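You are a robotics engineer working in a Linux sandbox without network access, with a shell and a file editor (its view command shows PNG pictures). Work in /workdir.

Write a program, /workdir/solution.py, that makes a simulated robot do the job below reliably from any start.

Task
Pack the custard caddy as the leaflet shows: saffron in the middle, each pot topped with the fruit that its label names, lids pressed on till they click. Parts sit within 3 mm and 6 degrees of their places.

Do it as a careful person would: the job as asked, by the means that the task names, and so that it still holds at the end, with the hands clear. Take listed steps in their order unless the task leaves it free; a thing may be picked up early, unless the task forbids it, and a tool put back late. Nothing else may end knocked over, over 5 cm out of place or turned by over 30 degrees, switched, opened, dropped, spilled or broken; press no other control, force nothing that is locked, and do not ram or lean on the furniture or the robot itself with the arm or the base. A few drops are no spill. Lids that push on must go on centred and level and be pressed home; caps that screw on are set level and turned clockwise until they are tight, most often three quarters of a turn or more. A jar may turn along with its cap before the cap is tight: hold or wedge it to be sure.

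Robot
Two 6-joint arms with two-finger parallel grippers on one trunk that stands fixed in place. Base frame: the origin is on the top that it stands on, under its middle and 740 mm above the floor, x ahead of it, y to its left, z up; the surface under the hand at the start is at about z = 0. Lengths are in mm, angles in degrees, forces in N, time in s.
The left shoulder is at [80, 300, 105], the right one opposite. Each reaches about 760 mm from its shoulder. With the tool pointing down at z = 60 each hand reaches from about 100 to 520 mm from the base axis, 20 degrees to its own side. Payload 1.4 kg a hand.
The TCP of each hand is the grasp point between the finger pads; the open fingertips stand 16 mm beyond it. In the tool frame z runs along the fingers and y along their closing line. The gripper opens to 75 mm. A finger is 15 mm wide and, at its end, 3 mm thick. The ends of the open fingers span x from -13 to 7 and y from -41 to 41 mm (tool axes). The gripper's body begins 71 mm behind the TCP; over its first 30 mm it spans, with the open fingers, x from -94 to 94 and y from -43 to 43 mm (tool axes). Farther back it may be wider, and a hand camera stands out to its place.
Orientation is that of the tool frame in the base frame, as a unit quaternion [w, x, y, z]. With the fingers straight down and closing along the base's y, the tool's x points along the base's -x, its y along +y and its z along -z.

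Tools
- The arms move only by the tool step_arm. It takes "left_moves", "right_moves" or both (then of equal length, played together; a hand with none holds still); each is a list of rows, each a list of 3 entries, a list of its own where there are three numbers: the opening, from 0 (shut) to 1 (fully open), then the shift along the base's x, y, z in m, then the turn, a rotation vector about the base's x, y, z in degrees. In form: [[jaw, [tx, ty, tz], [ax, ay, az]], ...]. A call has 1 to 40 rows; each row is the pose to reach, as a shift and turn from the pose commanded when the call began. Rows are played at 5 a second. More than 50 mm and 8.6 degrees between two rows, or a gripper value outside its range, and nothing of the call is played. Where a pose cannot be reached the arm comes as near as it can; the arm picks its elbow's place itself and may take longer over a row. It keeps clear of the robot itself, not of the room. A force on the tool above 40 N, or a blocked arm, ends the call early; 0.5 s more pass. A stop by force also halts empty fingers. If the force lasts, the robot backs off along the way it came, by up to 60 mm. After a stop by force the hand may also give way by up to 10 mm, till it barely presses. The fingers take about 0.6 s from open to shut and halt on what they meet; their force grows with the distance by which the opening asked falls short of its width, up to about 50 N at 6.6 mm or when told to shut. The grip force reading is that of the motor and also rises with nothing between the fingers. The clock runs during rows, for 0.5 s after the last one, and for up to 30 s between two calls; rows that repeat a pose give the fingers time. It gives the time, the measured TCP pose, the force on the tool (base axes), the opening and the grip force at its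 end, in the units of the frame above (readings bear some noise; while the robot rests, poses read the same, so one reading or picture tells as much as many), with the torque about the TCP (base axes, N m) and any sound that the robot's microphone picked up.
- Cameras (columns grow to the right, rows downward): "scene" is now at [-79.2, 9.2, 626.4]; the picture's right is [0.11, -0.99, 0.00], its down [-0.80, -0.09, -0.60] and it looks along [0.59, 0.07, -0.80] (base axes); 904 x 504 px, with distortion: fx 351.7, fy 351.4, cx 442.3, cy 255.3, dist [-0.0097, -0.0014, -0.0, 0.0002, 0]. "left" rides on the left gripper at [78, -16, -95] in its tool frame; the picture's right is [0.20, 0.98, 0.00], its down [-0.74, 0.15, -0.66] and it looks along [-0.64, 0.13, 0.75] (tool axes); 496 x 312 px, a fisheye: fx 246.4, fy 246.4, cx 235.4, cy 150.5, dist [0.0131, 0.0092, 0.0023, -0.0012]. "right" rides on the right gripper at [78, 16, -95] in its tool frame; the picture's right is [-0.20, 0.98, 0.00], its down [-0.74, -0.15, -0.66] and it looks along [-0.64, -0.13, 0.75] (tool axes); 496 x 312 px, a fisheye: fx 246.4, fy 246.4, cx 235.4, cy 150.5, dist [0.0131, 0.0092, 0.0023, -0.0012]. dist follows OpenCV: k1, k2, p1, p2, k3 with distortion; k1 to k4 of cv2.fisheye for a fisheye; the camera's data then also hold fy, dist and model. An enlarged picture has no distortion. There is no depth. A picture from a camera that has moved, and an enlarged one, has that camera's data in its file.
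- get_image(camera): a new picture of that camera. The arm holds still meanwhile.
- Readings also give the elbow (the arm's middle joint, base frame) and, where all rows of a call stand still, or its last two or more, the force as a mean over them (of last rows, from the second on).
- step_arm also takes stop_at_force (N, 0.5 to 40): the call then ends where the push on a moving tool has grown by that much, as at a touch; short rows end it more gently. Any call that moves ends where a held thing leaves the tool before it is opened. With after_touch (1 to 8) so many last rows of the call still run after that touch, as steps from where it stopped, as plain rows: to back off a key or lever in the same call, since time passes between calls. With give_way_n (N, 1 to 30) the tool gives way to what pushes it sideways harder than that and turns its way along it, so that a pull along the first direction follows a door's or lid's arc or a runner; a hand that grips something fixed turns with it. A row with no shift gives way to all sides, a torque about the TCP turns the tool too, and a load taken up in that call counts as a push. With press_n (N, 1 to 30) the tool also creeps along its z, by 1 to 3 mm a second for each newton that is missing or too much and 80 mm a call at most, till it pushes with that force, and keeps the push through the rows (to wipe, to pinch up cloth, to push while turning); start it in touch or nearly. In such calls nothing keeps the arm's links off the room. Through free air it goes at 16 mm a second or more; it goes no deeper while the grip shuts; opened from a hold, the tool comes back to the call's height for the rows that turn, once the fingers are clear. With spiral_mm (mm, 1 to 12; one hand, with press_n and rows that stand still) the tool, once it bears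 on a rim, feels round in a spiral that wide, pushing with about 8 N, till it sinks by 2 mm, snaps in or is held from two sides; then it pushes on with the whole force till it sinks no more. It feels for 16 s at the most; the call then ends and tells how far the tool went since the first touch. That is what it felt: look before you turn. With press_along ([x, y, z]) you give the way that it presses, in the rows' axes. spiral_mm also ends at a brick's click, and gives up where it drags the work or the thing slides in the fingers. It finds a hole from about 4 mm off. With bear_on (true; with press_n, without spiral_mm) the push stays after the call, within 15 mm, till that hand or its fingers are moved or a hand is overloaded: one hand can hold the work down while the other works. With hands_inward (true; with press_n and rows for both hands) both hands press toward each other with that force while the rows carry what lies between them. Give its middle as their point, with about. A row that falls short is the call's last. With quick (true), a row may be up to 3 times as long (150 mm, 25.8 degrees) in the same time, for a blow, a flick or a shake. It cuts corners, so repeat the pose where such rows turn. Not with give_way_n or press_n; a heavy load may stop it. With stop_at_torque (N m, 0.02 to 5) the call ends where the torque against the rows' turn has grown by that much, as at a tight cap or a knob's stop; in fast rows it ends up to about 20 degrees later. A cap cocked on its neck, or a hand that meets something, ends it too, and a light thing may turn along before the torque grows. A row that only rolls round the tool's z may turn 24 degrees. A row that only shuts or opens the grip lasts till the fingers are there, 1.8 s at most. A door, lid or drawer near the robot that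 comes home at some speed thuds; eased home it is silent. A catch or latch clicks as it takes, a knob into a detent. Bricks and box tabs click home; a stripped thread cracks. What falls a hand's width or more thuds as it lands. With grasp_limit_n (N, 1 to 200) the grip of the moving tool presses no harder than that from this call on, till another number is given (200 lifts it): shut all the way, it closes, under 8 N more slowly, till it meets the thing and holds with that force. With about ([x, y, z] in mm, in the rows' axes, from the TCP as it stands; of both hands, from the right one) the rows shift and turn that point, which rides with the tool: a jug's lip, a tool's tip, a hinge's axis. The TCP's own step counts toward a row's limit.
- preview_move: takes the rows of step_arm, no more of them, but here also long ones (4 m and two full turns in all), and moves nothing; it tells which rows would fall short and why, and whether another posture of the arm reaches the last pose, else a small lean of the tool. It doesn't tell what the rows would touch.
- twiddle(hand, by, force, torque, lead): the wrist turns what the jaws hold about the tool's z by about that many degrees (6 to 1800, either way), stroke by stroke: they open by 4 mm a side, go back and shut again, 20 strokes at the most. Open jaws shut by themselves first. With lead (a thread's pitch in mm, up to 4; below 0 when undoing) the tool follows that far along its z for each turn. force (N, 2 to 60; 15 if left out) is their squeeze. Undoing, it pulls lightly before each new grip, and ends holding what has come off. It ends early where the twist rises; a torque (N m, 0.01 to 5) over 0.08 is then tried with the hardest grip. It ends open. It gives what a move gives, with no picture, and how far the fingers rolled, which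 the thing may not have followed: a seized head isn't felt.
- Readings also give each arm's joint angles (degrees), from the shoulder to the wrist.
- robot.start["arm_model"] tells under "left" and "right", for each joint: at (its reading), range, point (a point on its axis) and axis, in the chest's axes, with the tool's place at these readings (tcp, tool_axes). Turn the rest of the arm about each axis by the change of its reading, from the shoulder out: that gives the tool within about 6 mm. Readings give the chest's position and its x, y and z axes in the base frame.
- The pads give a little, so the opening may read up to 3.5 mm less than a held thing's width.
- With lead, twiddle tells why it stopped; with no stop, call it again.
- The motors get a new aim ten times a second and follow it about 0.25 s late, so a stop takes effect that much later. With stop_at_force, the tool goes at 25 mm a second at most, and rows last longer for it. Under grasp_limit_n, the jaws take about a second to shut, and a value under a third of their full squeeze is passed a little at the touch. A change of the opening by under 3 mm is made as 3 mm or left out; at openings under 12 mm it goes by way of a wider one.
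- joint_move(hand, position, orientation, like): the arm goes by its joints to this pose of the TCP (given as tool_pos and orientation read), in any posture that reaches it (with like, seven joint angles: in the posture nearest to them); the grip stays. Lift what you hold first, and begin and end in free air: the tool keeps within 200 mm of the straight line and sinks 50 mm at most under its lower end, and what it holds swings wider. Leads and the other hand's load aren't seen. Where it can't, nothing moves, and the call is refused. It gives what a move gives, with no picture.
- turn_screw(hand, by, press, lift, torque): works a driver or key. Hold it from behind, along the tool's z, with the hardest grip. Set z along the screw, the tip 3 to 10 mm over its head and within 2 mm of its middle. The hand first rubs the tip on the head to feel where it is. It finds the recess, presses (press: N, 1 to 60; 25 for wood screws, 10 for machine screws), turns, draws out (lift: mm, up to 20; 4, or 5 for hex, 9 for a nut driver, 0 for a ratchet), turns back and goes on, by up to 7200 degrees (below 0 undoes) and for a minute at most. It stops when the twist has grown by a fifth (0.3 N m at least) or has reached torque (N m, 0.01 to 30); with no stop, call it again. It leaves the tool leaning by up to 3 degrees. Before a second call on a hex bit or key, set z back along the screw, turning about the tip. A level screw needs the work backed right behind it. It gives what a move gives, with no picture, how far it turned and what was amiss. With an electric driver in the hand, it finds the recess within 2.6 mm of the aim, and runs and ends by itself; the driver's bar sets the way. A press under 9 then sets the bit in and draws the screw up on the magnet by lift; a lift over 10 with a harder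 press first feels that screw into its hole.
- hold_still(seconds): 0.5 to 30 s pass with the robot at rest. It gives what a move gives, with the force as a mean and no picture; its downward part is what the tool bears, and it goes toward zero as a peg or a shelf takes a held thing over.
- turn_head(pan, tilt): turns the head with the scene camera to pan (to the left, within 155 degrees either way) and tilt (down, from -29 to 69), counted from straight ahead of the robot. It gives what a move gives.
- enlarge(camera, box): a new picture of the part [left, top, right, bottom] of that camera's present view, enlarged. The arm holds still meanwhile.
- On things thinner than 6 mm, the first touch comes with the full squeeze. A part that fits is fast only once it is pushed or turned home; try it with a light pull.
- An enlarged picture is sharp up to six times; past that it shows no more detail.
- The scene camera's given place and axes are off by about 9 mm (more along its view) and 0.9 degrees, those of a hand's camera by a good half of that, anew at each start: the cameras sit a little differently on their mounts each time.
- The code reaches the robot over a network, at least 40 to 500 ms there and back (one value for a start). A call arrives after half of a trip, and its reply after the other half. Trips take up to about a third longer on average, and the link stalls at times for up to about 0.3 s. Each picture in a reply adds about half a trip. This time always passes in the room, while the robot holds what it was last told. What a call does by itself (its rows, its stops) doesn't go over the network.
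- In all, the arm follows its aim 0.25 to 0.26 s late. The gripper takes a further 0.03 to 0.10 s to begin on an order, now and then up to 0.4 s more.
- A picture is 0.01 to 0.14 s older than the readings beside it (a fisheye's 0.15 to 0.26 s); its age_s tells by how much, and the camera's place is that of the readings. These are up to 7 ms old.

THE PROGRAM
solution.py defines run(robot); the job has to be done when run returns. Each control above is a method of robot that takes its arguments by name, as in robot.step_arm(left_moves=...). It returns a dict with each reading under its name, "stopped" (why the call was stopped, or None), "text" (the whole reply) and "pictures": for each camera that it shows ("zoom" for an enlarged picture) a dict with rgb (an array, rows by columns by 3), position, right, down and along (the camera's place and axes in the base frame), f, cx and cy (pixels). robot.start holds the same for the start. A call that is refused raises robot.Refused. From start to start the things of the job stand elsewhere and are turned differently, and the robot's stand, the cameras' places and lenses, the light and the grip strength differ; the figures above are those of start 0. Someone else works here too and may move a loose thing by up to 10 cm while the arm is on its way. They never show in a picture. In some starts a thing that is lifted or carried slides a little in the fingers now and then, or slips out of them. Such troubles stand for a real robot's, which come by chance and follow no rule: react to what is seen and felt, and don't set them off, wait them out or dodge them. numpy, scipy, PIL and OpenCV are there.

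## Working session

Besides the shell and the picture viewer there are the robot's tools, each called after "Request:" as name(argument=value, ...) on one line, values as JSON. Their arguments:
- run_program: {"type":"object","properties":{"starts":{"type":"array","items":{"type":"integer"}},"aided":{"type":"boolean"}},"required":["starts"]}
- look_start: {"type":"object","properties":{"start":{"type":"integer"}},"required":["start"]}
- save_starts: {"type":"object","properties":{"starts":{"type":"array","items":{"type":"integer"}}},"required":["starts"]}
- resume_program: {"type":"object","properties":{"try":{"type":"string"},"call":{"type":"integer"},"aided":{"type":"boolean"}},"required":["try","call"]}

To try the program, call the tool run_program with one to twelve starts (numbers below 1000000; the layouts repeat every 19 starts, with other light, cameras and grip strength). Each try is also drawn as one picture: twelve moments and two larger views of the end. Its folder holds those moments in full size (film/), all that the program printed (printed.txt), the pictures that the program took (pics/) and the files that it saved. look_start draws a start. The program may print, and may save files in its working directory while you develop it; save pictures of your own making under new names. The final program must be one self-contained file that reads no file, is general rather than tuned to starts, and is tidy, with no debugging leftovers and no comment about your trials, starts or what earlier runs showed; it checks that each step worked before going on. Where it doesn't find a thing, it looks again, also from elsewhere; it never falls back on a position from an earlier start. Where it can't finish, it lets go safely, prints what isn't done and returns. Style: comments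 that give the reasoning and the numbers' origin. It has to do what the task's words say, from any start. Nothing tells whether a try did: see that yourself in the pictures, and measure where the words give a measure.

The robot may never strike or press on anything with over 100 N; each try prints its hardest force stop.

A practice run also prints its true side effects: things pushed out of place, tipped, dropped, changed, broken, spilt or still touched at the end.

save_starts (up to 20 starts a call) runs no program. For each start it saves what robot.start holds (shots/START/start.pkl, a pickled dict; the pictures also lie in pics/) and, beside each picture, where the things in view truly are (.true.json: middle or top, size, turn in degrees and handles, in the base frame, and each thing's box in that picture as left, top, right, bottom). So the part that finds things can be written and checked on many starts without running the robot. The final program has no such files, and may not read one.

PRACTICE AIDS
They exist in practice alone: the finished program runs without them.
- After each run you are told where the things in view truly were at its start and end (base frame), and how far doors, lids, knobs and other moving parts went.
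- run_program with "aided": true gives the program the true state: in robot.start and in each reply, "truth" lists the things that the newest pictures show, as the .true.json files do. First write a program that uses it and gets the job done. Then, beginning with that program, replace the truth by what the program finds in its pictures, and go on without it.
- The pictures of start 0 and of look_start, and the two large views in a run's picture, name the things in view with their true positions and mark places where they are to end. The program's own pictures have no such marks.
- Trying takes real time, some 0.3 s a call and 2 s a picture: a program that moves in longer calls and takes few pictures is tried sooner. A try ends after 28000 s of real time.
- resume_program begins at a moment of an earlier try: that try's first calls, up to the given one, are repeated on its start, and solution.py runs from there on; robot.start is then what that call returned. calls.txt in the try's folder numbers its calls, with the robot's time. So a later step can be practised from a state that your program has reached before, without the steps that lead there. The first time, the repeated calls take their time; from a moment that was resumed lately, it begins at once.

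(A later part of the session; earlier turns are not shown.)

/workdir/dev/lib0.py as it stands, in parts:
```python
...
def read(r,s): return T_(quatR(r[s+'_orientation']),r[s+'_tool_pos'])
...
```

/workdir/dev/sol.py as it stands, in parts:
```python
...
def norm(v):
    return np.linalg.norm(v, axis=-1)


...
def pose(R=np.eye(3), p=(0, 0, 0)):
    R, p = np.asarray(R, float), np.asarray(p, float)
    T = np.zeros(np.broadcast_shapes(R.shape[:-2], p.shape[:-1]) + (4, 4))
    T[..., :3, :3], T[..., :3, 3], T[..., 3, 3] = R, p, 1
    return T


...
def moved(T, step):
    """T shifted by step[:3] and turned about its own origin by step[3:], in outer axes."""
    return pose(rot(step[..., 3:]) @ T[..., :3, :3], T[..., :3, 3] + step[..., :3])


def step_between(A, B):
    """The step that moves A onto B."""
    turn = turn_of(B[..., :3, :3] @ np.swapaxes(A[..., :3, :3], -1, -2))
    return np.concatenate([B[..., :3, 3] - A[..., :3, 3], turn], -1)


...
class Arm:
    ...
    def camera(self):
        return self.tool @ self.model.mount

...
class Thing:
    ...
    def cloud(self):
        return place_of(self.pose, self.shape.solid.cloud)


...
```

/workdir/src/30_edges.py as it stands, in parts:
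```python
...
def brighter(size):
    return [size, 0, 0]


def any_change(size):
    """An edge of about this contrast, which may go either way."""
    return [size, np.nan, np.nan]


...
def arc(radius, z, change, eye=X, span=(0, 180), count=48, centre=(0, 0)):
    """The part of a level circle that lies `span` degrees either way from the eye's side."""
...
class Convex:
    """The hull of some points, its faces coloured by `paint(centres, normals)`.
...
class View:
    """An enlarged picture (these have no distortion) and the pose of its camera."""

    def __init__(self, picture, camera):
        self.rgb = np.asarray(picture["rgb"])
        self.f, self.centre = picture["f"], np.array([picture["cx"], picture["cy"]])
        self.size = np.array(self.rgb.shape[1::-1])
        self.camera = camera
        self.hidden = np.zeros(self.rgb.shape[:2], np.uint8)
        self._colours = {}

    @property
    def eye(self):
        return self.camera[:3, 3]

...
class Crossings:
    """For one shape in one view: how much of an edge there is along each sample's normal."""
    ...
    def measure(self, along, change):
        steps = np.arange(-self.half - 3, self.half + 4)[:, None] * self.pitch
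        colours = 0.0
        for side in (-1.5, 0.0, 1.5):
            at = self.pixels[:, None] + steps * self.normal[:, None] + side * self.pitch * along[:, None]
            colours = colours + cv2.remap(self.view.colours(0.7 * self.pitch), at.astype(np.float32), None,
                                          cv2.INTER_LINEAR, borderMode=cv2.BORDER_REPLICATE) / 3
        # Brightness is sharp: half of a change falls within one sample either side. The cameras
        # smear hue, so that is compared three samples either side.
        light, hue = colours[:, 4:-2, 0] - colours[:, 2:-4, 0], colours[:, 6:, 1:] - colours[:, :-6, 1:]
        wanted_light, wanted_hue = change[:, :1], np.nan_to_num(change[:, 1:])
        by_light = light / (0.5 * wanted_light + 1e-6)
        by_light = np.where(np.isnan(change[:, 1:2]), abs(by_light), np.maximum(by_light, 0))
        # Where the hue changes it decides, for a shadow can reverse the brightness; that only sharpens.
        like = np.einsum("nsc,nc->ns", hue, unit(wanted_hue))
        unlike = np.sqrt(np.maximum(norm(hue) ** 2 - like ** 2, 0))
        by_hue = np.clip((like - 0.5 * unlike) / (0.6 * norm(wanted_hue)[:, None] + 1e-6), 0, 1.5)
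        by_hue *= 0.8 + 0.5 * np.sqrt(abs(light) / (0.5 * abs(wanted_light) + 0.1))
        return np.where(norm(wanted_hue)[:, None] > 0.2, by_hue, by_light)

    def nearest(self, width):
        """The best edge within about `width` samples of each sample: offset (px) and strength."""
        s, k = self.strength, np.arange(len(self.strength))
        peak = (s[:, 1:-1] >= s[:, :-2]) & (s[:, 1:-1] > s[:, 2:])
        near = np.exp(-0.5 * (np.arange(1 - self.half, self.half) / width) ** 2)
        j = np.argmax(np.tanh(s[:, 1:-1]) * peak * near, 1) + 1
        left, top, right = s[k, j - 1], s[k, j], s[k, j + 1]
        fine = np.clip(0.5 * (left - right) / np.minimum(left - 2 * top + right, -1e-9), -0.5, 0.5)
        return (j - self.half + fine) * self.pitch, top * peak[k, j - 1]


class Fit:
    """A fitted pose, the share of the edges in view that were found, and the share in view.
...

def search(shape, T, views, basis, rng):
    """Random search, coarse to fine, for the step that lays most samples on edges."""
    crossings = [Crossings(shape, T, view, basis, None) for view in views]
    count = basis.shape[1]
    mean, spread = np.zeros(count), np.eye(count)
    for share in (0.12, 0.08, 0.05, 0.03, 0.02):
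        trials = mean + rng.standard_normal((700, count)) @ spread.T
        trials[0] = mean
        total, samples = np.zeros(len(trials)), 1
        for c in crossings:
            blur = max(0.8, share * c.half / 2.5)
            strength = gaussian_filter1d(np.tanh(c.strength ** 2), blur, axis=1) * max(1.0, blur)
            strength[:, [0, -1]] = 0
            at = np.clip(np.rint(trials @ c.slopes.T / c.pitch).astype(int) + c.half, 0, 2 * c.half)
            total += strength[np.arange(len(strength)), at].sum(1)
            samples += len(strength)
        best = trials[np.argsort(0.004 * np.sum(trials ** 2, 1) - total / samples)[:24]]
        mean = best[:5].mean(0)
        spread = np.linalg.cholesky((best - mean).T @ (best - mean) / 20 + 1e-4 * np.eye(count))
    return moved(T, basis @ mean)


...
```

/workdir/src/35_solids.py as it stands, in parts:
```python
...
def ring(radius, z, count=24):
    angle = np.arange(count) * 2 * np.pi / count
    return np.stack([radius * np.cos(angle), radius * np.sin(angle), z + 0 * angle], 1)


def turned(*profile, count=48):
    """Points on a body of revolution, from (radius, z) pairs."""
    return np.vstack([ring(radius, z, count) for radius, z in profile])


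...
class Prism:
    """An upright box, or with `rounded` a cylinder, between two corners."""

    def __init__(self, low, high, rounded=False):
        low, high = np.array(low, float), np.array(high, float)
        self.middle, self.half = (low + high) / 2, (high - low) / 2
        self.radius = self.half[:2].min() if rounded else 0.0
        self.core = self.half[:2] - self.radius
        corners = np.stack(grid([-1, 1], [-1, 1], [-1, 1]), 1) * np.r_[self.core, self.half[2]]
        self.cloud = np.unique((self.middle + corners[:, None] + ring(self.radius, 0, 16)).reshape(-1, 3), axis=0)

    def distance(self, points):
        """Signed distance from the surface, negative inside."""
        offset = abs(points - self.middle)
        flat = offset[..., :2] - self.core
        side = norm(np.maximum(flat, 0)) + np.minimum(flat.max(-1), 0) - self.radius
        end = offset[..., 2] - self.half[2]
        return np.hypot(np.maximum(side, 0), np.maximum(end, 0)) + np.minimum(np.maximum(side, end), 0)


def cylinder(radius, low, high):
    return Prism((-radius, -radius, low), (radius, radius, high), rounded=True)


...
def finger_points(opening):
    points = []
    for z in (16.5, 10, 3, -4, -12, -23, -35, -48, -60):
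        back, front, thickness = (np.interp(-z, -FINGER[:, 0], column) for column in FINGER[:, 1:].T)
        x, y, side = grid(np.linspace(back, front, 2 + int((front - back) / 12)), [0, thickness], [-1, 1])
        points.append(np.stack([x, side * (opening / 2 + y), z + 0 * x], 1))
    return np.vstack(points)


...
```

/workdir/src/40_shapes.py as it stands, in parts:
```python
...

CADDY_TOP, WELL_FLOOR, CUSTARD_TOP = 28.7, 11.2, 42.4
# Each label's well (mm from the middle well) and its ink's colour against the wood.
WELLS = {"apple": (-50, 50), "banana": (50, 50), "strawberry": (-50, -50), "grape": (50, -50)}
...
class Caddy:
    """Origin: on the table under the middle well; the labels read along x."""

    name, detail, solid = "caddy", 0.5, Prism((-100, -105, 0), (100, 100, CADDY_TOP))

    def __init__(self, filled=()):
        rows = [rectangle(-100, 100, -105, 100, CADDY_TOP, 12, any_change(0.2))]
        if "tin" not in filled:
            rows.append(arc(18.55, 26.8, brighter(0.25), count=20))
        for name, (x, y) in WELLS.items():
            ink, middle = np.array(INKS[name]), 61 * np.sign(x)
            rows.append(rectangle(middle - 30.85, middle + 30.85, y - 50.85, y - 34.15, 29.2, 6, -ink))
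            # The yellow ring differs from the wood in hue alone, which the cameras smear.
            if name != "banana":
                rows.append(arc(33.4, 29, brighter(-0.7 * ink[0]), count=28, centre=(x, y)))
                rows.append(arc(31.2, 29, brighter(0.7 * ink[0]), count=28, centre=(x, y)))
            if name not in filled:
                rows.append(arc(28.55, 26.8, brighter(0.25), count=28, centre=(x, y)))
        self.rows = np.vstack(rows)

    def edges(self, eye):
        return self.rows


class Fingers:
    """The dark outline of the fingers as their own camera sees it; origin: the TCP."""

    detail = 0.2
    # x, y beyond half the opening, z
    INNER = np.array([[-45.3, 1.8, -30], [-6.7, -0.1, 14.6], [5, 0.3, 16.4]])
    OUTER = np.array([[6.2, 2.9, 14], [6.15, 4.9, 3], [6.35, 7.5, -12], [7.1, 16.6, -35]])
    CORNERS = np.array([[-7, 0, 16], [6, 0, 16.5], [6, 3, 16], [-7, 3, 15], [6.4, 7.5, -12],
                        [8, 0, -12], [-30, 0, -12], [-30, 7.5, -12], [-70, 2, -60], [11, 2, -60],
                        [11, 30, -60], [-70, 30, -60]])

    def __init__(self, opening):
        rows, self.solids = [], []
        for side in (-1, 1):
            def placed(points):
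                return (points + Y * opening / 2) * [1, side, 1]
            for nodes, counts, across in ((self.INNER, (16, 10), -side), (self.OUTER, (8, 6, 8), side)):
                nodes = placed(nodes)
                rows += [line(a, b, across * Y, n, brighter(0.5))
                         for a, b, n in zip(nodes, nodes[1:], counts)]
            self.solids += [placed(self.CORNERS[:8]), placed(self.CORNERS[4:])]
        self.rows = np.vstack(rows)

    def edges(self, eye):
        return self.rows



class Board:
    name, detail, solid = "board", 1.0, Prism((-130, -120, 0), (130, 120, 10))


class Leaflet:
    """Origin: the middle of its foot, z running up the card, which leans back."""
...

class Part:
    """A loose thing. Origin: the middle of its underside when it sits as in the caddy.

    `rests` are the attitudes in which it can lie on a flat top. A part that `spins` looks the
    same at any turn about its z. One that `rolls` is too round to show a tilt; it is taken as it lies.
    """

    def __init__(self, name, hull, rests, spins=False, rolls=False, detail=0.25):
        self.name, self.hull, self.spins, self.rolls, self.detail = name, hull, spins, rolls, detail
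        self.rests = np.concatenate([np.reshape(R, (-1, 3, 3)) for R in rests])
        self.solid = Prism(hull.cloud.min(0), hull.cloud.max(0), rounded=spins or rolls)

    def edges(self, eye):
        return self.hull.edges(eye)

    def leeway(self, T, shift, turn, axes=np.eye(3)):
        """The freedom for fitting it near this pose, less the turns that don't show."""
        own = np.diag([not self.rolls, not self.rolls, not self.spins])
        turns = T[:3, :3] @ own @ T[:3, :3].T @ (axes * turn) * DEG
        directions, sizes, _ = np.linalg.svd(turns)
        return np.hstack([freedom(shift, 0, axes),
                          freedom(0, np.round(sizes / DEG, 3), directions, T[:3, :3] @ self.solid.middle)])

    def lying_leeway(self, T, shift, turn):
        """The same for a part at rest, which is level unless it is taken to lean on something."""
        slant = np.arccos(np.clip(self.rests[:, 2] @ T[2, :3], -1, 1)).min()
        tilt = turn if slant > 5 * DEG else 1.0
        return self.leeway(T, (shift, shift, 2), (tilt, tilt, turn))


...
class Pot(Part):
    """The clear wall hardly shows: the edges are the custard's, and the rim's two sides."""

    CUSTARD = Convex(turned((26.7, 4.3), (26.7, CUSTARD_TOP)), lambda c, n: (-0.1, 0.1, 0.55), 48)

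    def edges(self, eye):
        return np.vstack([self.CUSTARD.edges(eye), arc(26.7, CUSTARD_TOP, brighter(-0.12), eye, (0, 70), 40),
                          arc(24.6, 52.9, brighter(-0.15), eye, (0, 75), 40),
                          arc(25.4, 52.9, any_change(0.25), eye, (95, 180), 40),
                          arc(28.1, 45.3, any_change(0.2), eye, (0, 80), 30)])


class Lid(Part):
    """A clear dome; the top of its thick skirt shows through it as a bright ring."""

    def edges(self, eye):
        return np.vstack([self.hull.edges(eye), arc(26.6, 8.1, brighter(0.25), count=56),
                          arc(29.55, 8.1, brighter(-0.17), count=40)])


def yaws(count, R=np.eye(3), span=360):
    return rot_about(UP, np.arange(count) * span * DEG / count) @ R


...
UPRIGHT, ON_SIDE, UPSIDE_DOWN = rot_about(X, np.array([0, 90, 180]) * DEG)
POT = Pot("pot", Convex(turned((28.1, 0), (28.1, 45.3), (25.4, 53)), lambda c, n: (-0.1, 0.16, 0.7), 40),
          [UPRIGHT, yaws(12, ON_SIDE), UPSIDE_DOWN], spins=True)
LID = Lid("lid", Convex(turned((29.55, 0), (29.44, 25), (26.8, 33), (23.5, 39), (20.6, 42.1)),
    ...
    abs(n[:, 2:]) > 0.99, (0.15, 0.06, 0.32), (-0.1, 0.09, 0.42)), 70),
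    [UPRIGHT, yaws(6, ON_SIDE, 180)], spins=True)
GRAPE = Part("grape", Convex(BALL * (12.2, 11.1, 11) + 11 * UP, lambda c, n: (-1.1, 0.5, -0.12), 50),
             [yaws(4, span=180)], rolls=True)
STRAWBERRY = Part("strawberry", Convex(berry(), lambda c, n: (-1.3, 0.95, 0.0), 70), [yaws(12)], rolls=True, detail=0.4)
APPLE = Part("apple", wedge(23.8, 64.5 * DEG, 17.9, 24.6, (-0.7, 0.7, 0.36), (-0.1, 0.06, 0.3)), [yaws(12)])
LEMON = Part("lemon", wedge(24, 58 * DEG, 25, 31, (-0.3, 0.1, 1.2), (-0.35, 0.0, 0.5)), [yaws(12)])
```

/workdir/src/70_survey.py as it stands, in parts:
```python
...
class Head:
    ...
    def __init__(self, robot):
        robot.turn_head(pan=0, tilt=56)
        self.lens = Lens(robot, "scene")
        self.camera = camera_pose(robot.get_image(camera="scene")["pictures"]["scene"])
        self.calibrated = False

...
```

```bash
cd /workdir && rm -rf tmp/src_bak2 && cp -r src tmp/src_bak2
python3 - <<'E'
import re
p='/workdir/src/30_edges.py';s=open(p).read()
s=s.replace('''    """An enlarged picture (these have no distortion) and the pose of its camera."""
''','''    """An enlarged picture (these have no distortion) and the pose of its camera.

    It is `plain` while the things of interest are seen against the white table.
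    """
''')
s=s.replace('''        self.camera = camera
        self.hidden =''','''        self.camera, self.plain = camera, True
        self.hidden =''')
s=s.replace('''        by_hue = np.clip((like - 0.5 * unlike) / (0.6 * norm(wanted_hue)[:, None] + 1e-6), 0, 1.5)
        by_hue *= 0.8 + 0.5 * np.sqrt(abs(light) / (0.5 * abs(wanted_light) + 0.1))
''','''        by_hue = np.clip((like - 0.5 * unlike) / (0.6 * norm(wanted_hue)[:, None] + 1e-6), 0, 1.5)
        if not self.view.plain:
            by_hue = np.minimum(norm(hue) / 0.25 + abs(light) / 0.15, 1.5)
        by_hue *= 0.8 + 0.5 * np.sqrt(abs(light) / (0.5 * abs(wanted_light) + 0.1))
''')
i=s.index('def search(')
s=s[:i]+'''def search(shape, T, view, basis, rng):
    """Random search, coarse to fine, for the step that lays most samples on edges."""
    c = Crossings(shape, T, view, basis, None)
    count, samples = basis.shape[1], np.arange(len(c.strength))
    mean, spread = np.zeros(count), np.eye(count)
    for share in (0.12, 0.08, 0.05, 0.03, 0.02):
        trials = mean + rng.standard_normal((700, count)) @ spread.T
        trials[0] = mean
        blur = max(0.8, share * c.half / 2.5)
        strength = gaussian_filter1d(np.tanh(c.strength ** 2), blur, axis=1) * max(1.0, blur)
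        strength[:, [0, -1]] = 0
        at = np.clip(np.rint(trials @ c.slopes.T / c.pitch).astype(int) + c.half, 0, 2 * c.half)
        found = strength[samples, at].sum(1) / (len(samples) + 1)
        best = trials[np.argsort(0.004 * np.sum(trials ** 2, 1) - found)[:24]]
        mean = best[:5].mean(0)
        spread = np.linalg.cholesky((best - mean).T @ (best - mean) / 20 + 1e-4 * np.eye(count))
    return moved(T, basis @ mean)


def refine(shape, T, view, basis, prior):
    """Gauss-Newton on the nearest edges, in ever narrower windows, held gently to `prior`."""
    unbasis = np.linalg.pinv(basis)
    for width in (4.0, 2.5, 1.5, 1.0, 1.0):
        c = Crossings(shape, T, view, basis, 3 * width * shape.detail)
        offset, strength = c.nearest(width)
        slopes, trust = c.slopes / c.pitch, np.tanh(strength ** 2)
        drift, z = unbasis @ step_between(prior, T), np.zeros(basis.shape[1])
        for _ in range(4):
            # Neighbouring samples err alike, so each is given an error of a whole sample.
            weights = trust / (1 + ((offset - slopes @ z) / (0.5 * width)) ** 2)
            z = np.linalg.solve(slopes.T @ (weights[:, None] * slopes) + np.eye(len(z)),
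                                slopes.T @ (weights * offset) - drift)
        T = moved(T, basis @ z)
    hits = trust * np.exp(-0.5 * (offset - slopes @ z) ** 2)
    values, vectors = np.linalg.eigh(slopes.T @ (weights[:, None] * slopes))
    return Fit(T, hits.sum() / max(len(hits), 12), len(hits) / c.expected,
               (vectors * np.sqrt(np.maximum(values, 0))).T @ unbasis)


def fit(shape, guesses, view, leeway, tries=1):
    """The best Fit of a shape in a view, from one or more guesses at its pose.

    `leeway` is a freedom, or a function that gives the freedom for a guess. A shape that is
    larger than its model looks nearer; `shape.doubt` is that share, which is taken out again.
    """
    rng, best = np.random.default_rng(0), None
    for guess in np.reshape(guesses, (-1, 4, 4)):
        nearer = np.r_[shape.doubt * (view.eye - guess[:3, 3]), 0, 0, 0]
        basis = np.column_stack([leeway(guess) if callable(leeway) else leeway, nearer])
        for _ in range(tries):
            T = guess
            for share in (1.0, 0.4):
                T = search(shape, T, view, share * basis, rng)
            result = refine(shape, T, view, basis, guess)
            result.pose = moved(result.pose, -nearer * (np.linalg.pinv(basis)[-1] @ step_between(guess, result.pose)))
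            if best is None or result.score * result.shown > best.score * best.shown:
                best = result
    return best
'''
s=s.replace('"""The best edge within about `width` samples of each sample: offset (px) and strength."""','"""The best edge within about `width` samples of each sample: its offset and strength."""')
s=s.replace("return (j - self.half + fine) * self.pitch, top * peak[k, j - 1]","return j - self.half + fine, top * peak[k, j - 1]")
open(p,'w').write(s)

p='/workdir/src/35_solids.py';s=open(p).read()
s=s.replace('''    """An upright box, or with `rounded` a cylinder, between two corners."""

    def __init__(self, low, high, rounded=False):
        low, high = np.array(low, float), np.array(high, float)
        self.middle, self.half = (low + high) / 2, (high - low) / 2
''','''    """An upright box, or with `rounded` a cylinder, between two corners, less its `hollows`."""

    def __init__(self, low, high, rounded=False, hollows=()):
        low, high = np.array(low, float), np.array(high, float)
        self.middle, self.half, self.hollows = (low + high) / 2, (high - low) / 2, hollows
''')
s=s.replace('''        return np.hypot(np.maximum(side, 0), np.maximum(end, 0)) + np.minimum(np.maximum(side, end), 0)


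def cylinder(radius, low, high):
    return Prism((-radius, -radius, low), (radius, radius, high), rounded=True)
''','''        distance = np.hypot(np.maximum(side, 0), np.maximum(end, 0)) + np.minimum(np.maximum(side, end), 0)
        for hollow in self.hollows:
            distance = np.maximum(distance, -hollow.distance(points))
        return distance


def bore(radius, floor, x=0, y=0):
    return Prism((x - radius, y - radius, floor), (x + radius, y + radius, 500), rounded=True)
''')
s=s.replace('''    for z in (16.5, 10, 3, -4, -12, -23, -35, -48, -60):''','''    for z in (16.5, 13, 9.5, 6, 1, -5, -12, -23, -35, -48, -60):''')
open(p,'w').write(s)

p='/workdir/src/40_shapes.py';s=open(p).read()
s=s.replace("CADDY_TOP, WELL_FLOOR, CUSTARD_TOP = 28.7, 11.2, 42.4","CADDY_TOP, WELL_FLOOR = 28.7, 11.2\n# Heights in a pot: the custard, the shoulder on which the lid comes to sit, and the rim.\nCUSTARD_TOP, SHOULDER, RIM = 43.3, 45.3, 53.0")
s=s.replace('''    name, detail, solid = "caddy", 0.5, Prism((-100, -105, 0), (100, 100, CADDY_TOP))
''','''    name, detail, doubt = "caddy", 0.5, 0.0
    solid = Prism((-100, -105, 0), (100, 100, CADDY_TOP),
                  hollows=[bore(18.55, WELL_FLOOR)] + [bore(28.55, WELL_FLOOR, *xy) for xy in WELLS.values()])
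''')
s=s.replace("    detail = 0.2\n","    detail, doubt = 0.2, 0.0\n")
s=s.replace('''


class Board:
    name, detail, solid = "board", 1.0, Prism''','''

class Board:
    name, solid = "board", Prism''')
s=s.replace('''class Part:''','''class Plate:
    """What an arm is bolted on, with the margin that the robot itself keeps from it."""

    name, solid = "plate", Prism((-70, -125, 0), (75, 125, 56))


class Part:''')
s=s.replace('''    def __init__(self, name, hull, rests, spins=False, rolls=False, detail=0.25):
        self.name, self.hull, self.spins, self.rolls, self.detail = name, hull, spins, rolls, detail
        self.rests = np.concatenate([np.reshape(R, (-1, 3, 3)) for R in rests])
        self.solid = Prism(hull.cloud.min(0), hull.cloud.max(0), rounded=spins or rolls)
''','''    def __init__(self, name, hull, rests, spins=False, rolls=False, detail=0.25, doubt=0.008, hollows=()):
        self.name, self.hull, self.spins, self.rolls = name, hull, spins, rolls
        self.detail, self.doubt = detail, doubt
        self.rests = np.concatenate([np.reshape(R, (-1, 3, 3)) for R in rests])
        self.solid = Prism(hull.cloud.min(0), hull.cloud.max(0), spins or rolls, hollows)
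''')
s=s.replace('''    def lying_leeway(self, T, shift, turn):''','''    def lying_leeway(self, T, shift, turn, height=2.0):''').replace("(shift, shift, 2), (tilt","(shift, shift, height), (tilt")
s=s.replace("(26.7, 4.3), (26.7, CUSTARD_TOP))","(26.7, 4.3), (26.7, 42.4))").replace("arc(26.7, CUSTARD_TOP,","arc(26.7, 42.4,")
s=s.replace('''    """A clear dome; the top of its thick skirt shows through it as a bright ring."""

    def edges(self, eye):
        return np.vstack([self.hull.edges(eye), arc(26.6, 8.1, brighter(0.25), count=56),
                          arc(29.55, 8.1, brighter(-0.17), count=40)])
''','''    """A clear dome on a frosted skirt.

    From afar the skirt's top shows as a bright ring. From near all its edges show, but the
    hand's shadow may darken any of its faces.
    """

    def edges(self, eye):
        if norm(eye) > 450:
            skirt = [arc(26.6, 8.1, brighter(0.25), count=56), arc(29.55, 8.1, brighter(-0.17), count=40)]
        else:
            faint = any_change(0.15)
            skirt = [arc(26.6, 8.1, faint), arc(29.55, 8.1, faint),
                     arc(26.6, 0, faint, eye, (115, 180)), arc(29.55, 0, any_change(0.25), eye, (0, 70))]
        return np.vstack([self.hull.edges(eye), *skirt])
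''')
s=s.replace('''POT = Pot("pot", Convex(turned((28.1, 0), (28.1, 45.3), (25.4, 53)), lambda c, n: (-0.1, 0.16, 0.7), 40),
          [UPRIGHT, yaws(12, ON_SIDE), UPSIDE_DOWN], spins=True)''','''POT = Pot("pot", Convex(turned((28.1, 0), (28.1, SHOULDER), (25.4, RIM)), lambda c, n: (-0.1, 0.16, 0.7), 40),
          [UPRIGHT, yaws(12, ON_SIDE), UPSIDE_DOWN], spins=True, hollows=[bore(23.6, CUSTARD_TOP)])''')
s=s.replace("[UPRIGHT, yaws(6, ON_SIDE, 180)], spins=True)","[UPRIGHT, yaws(6, ON_SIDE, 180)], spins=True, doubt=0.015)")
s=s.replace("[yaws(12)], rolls=True, detail=0.4)","[yaws(12)],\n                  rolls=True, detail=0.4, doubt=0.025)")
open(p,'w').write(s)

p='/workdir/src/70_survey.py';s=open(p).read()
s=s.replace("[view]","view").replace("[close]","close")
open(p,'w').write(s)
E
grep -n "view\b" src/70_survey.py | grep fit
```

```text
188:            best = fit(part, shifted(guesses[:, None], ring(7, 0, spots)), view,
211:                fits = [fit(part, T, view, part.lying_leeway(T, 3, 10)) for T in guesses]
244:        found = fit(shape, caddy_guesses(view), view, freedom((6, 6, 4), (0.5, 0.5, 3)), tries=2)
```

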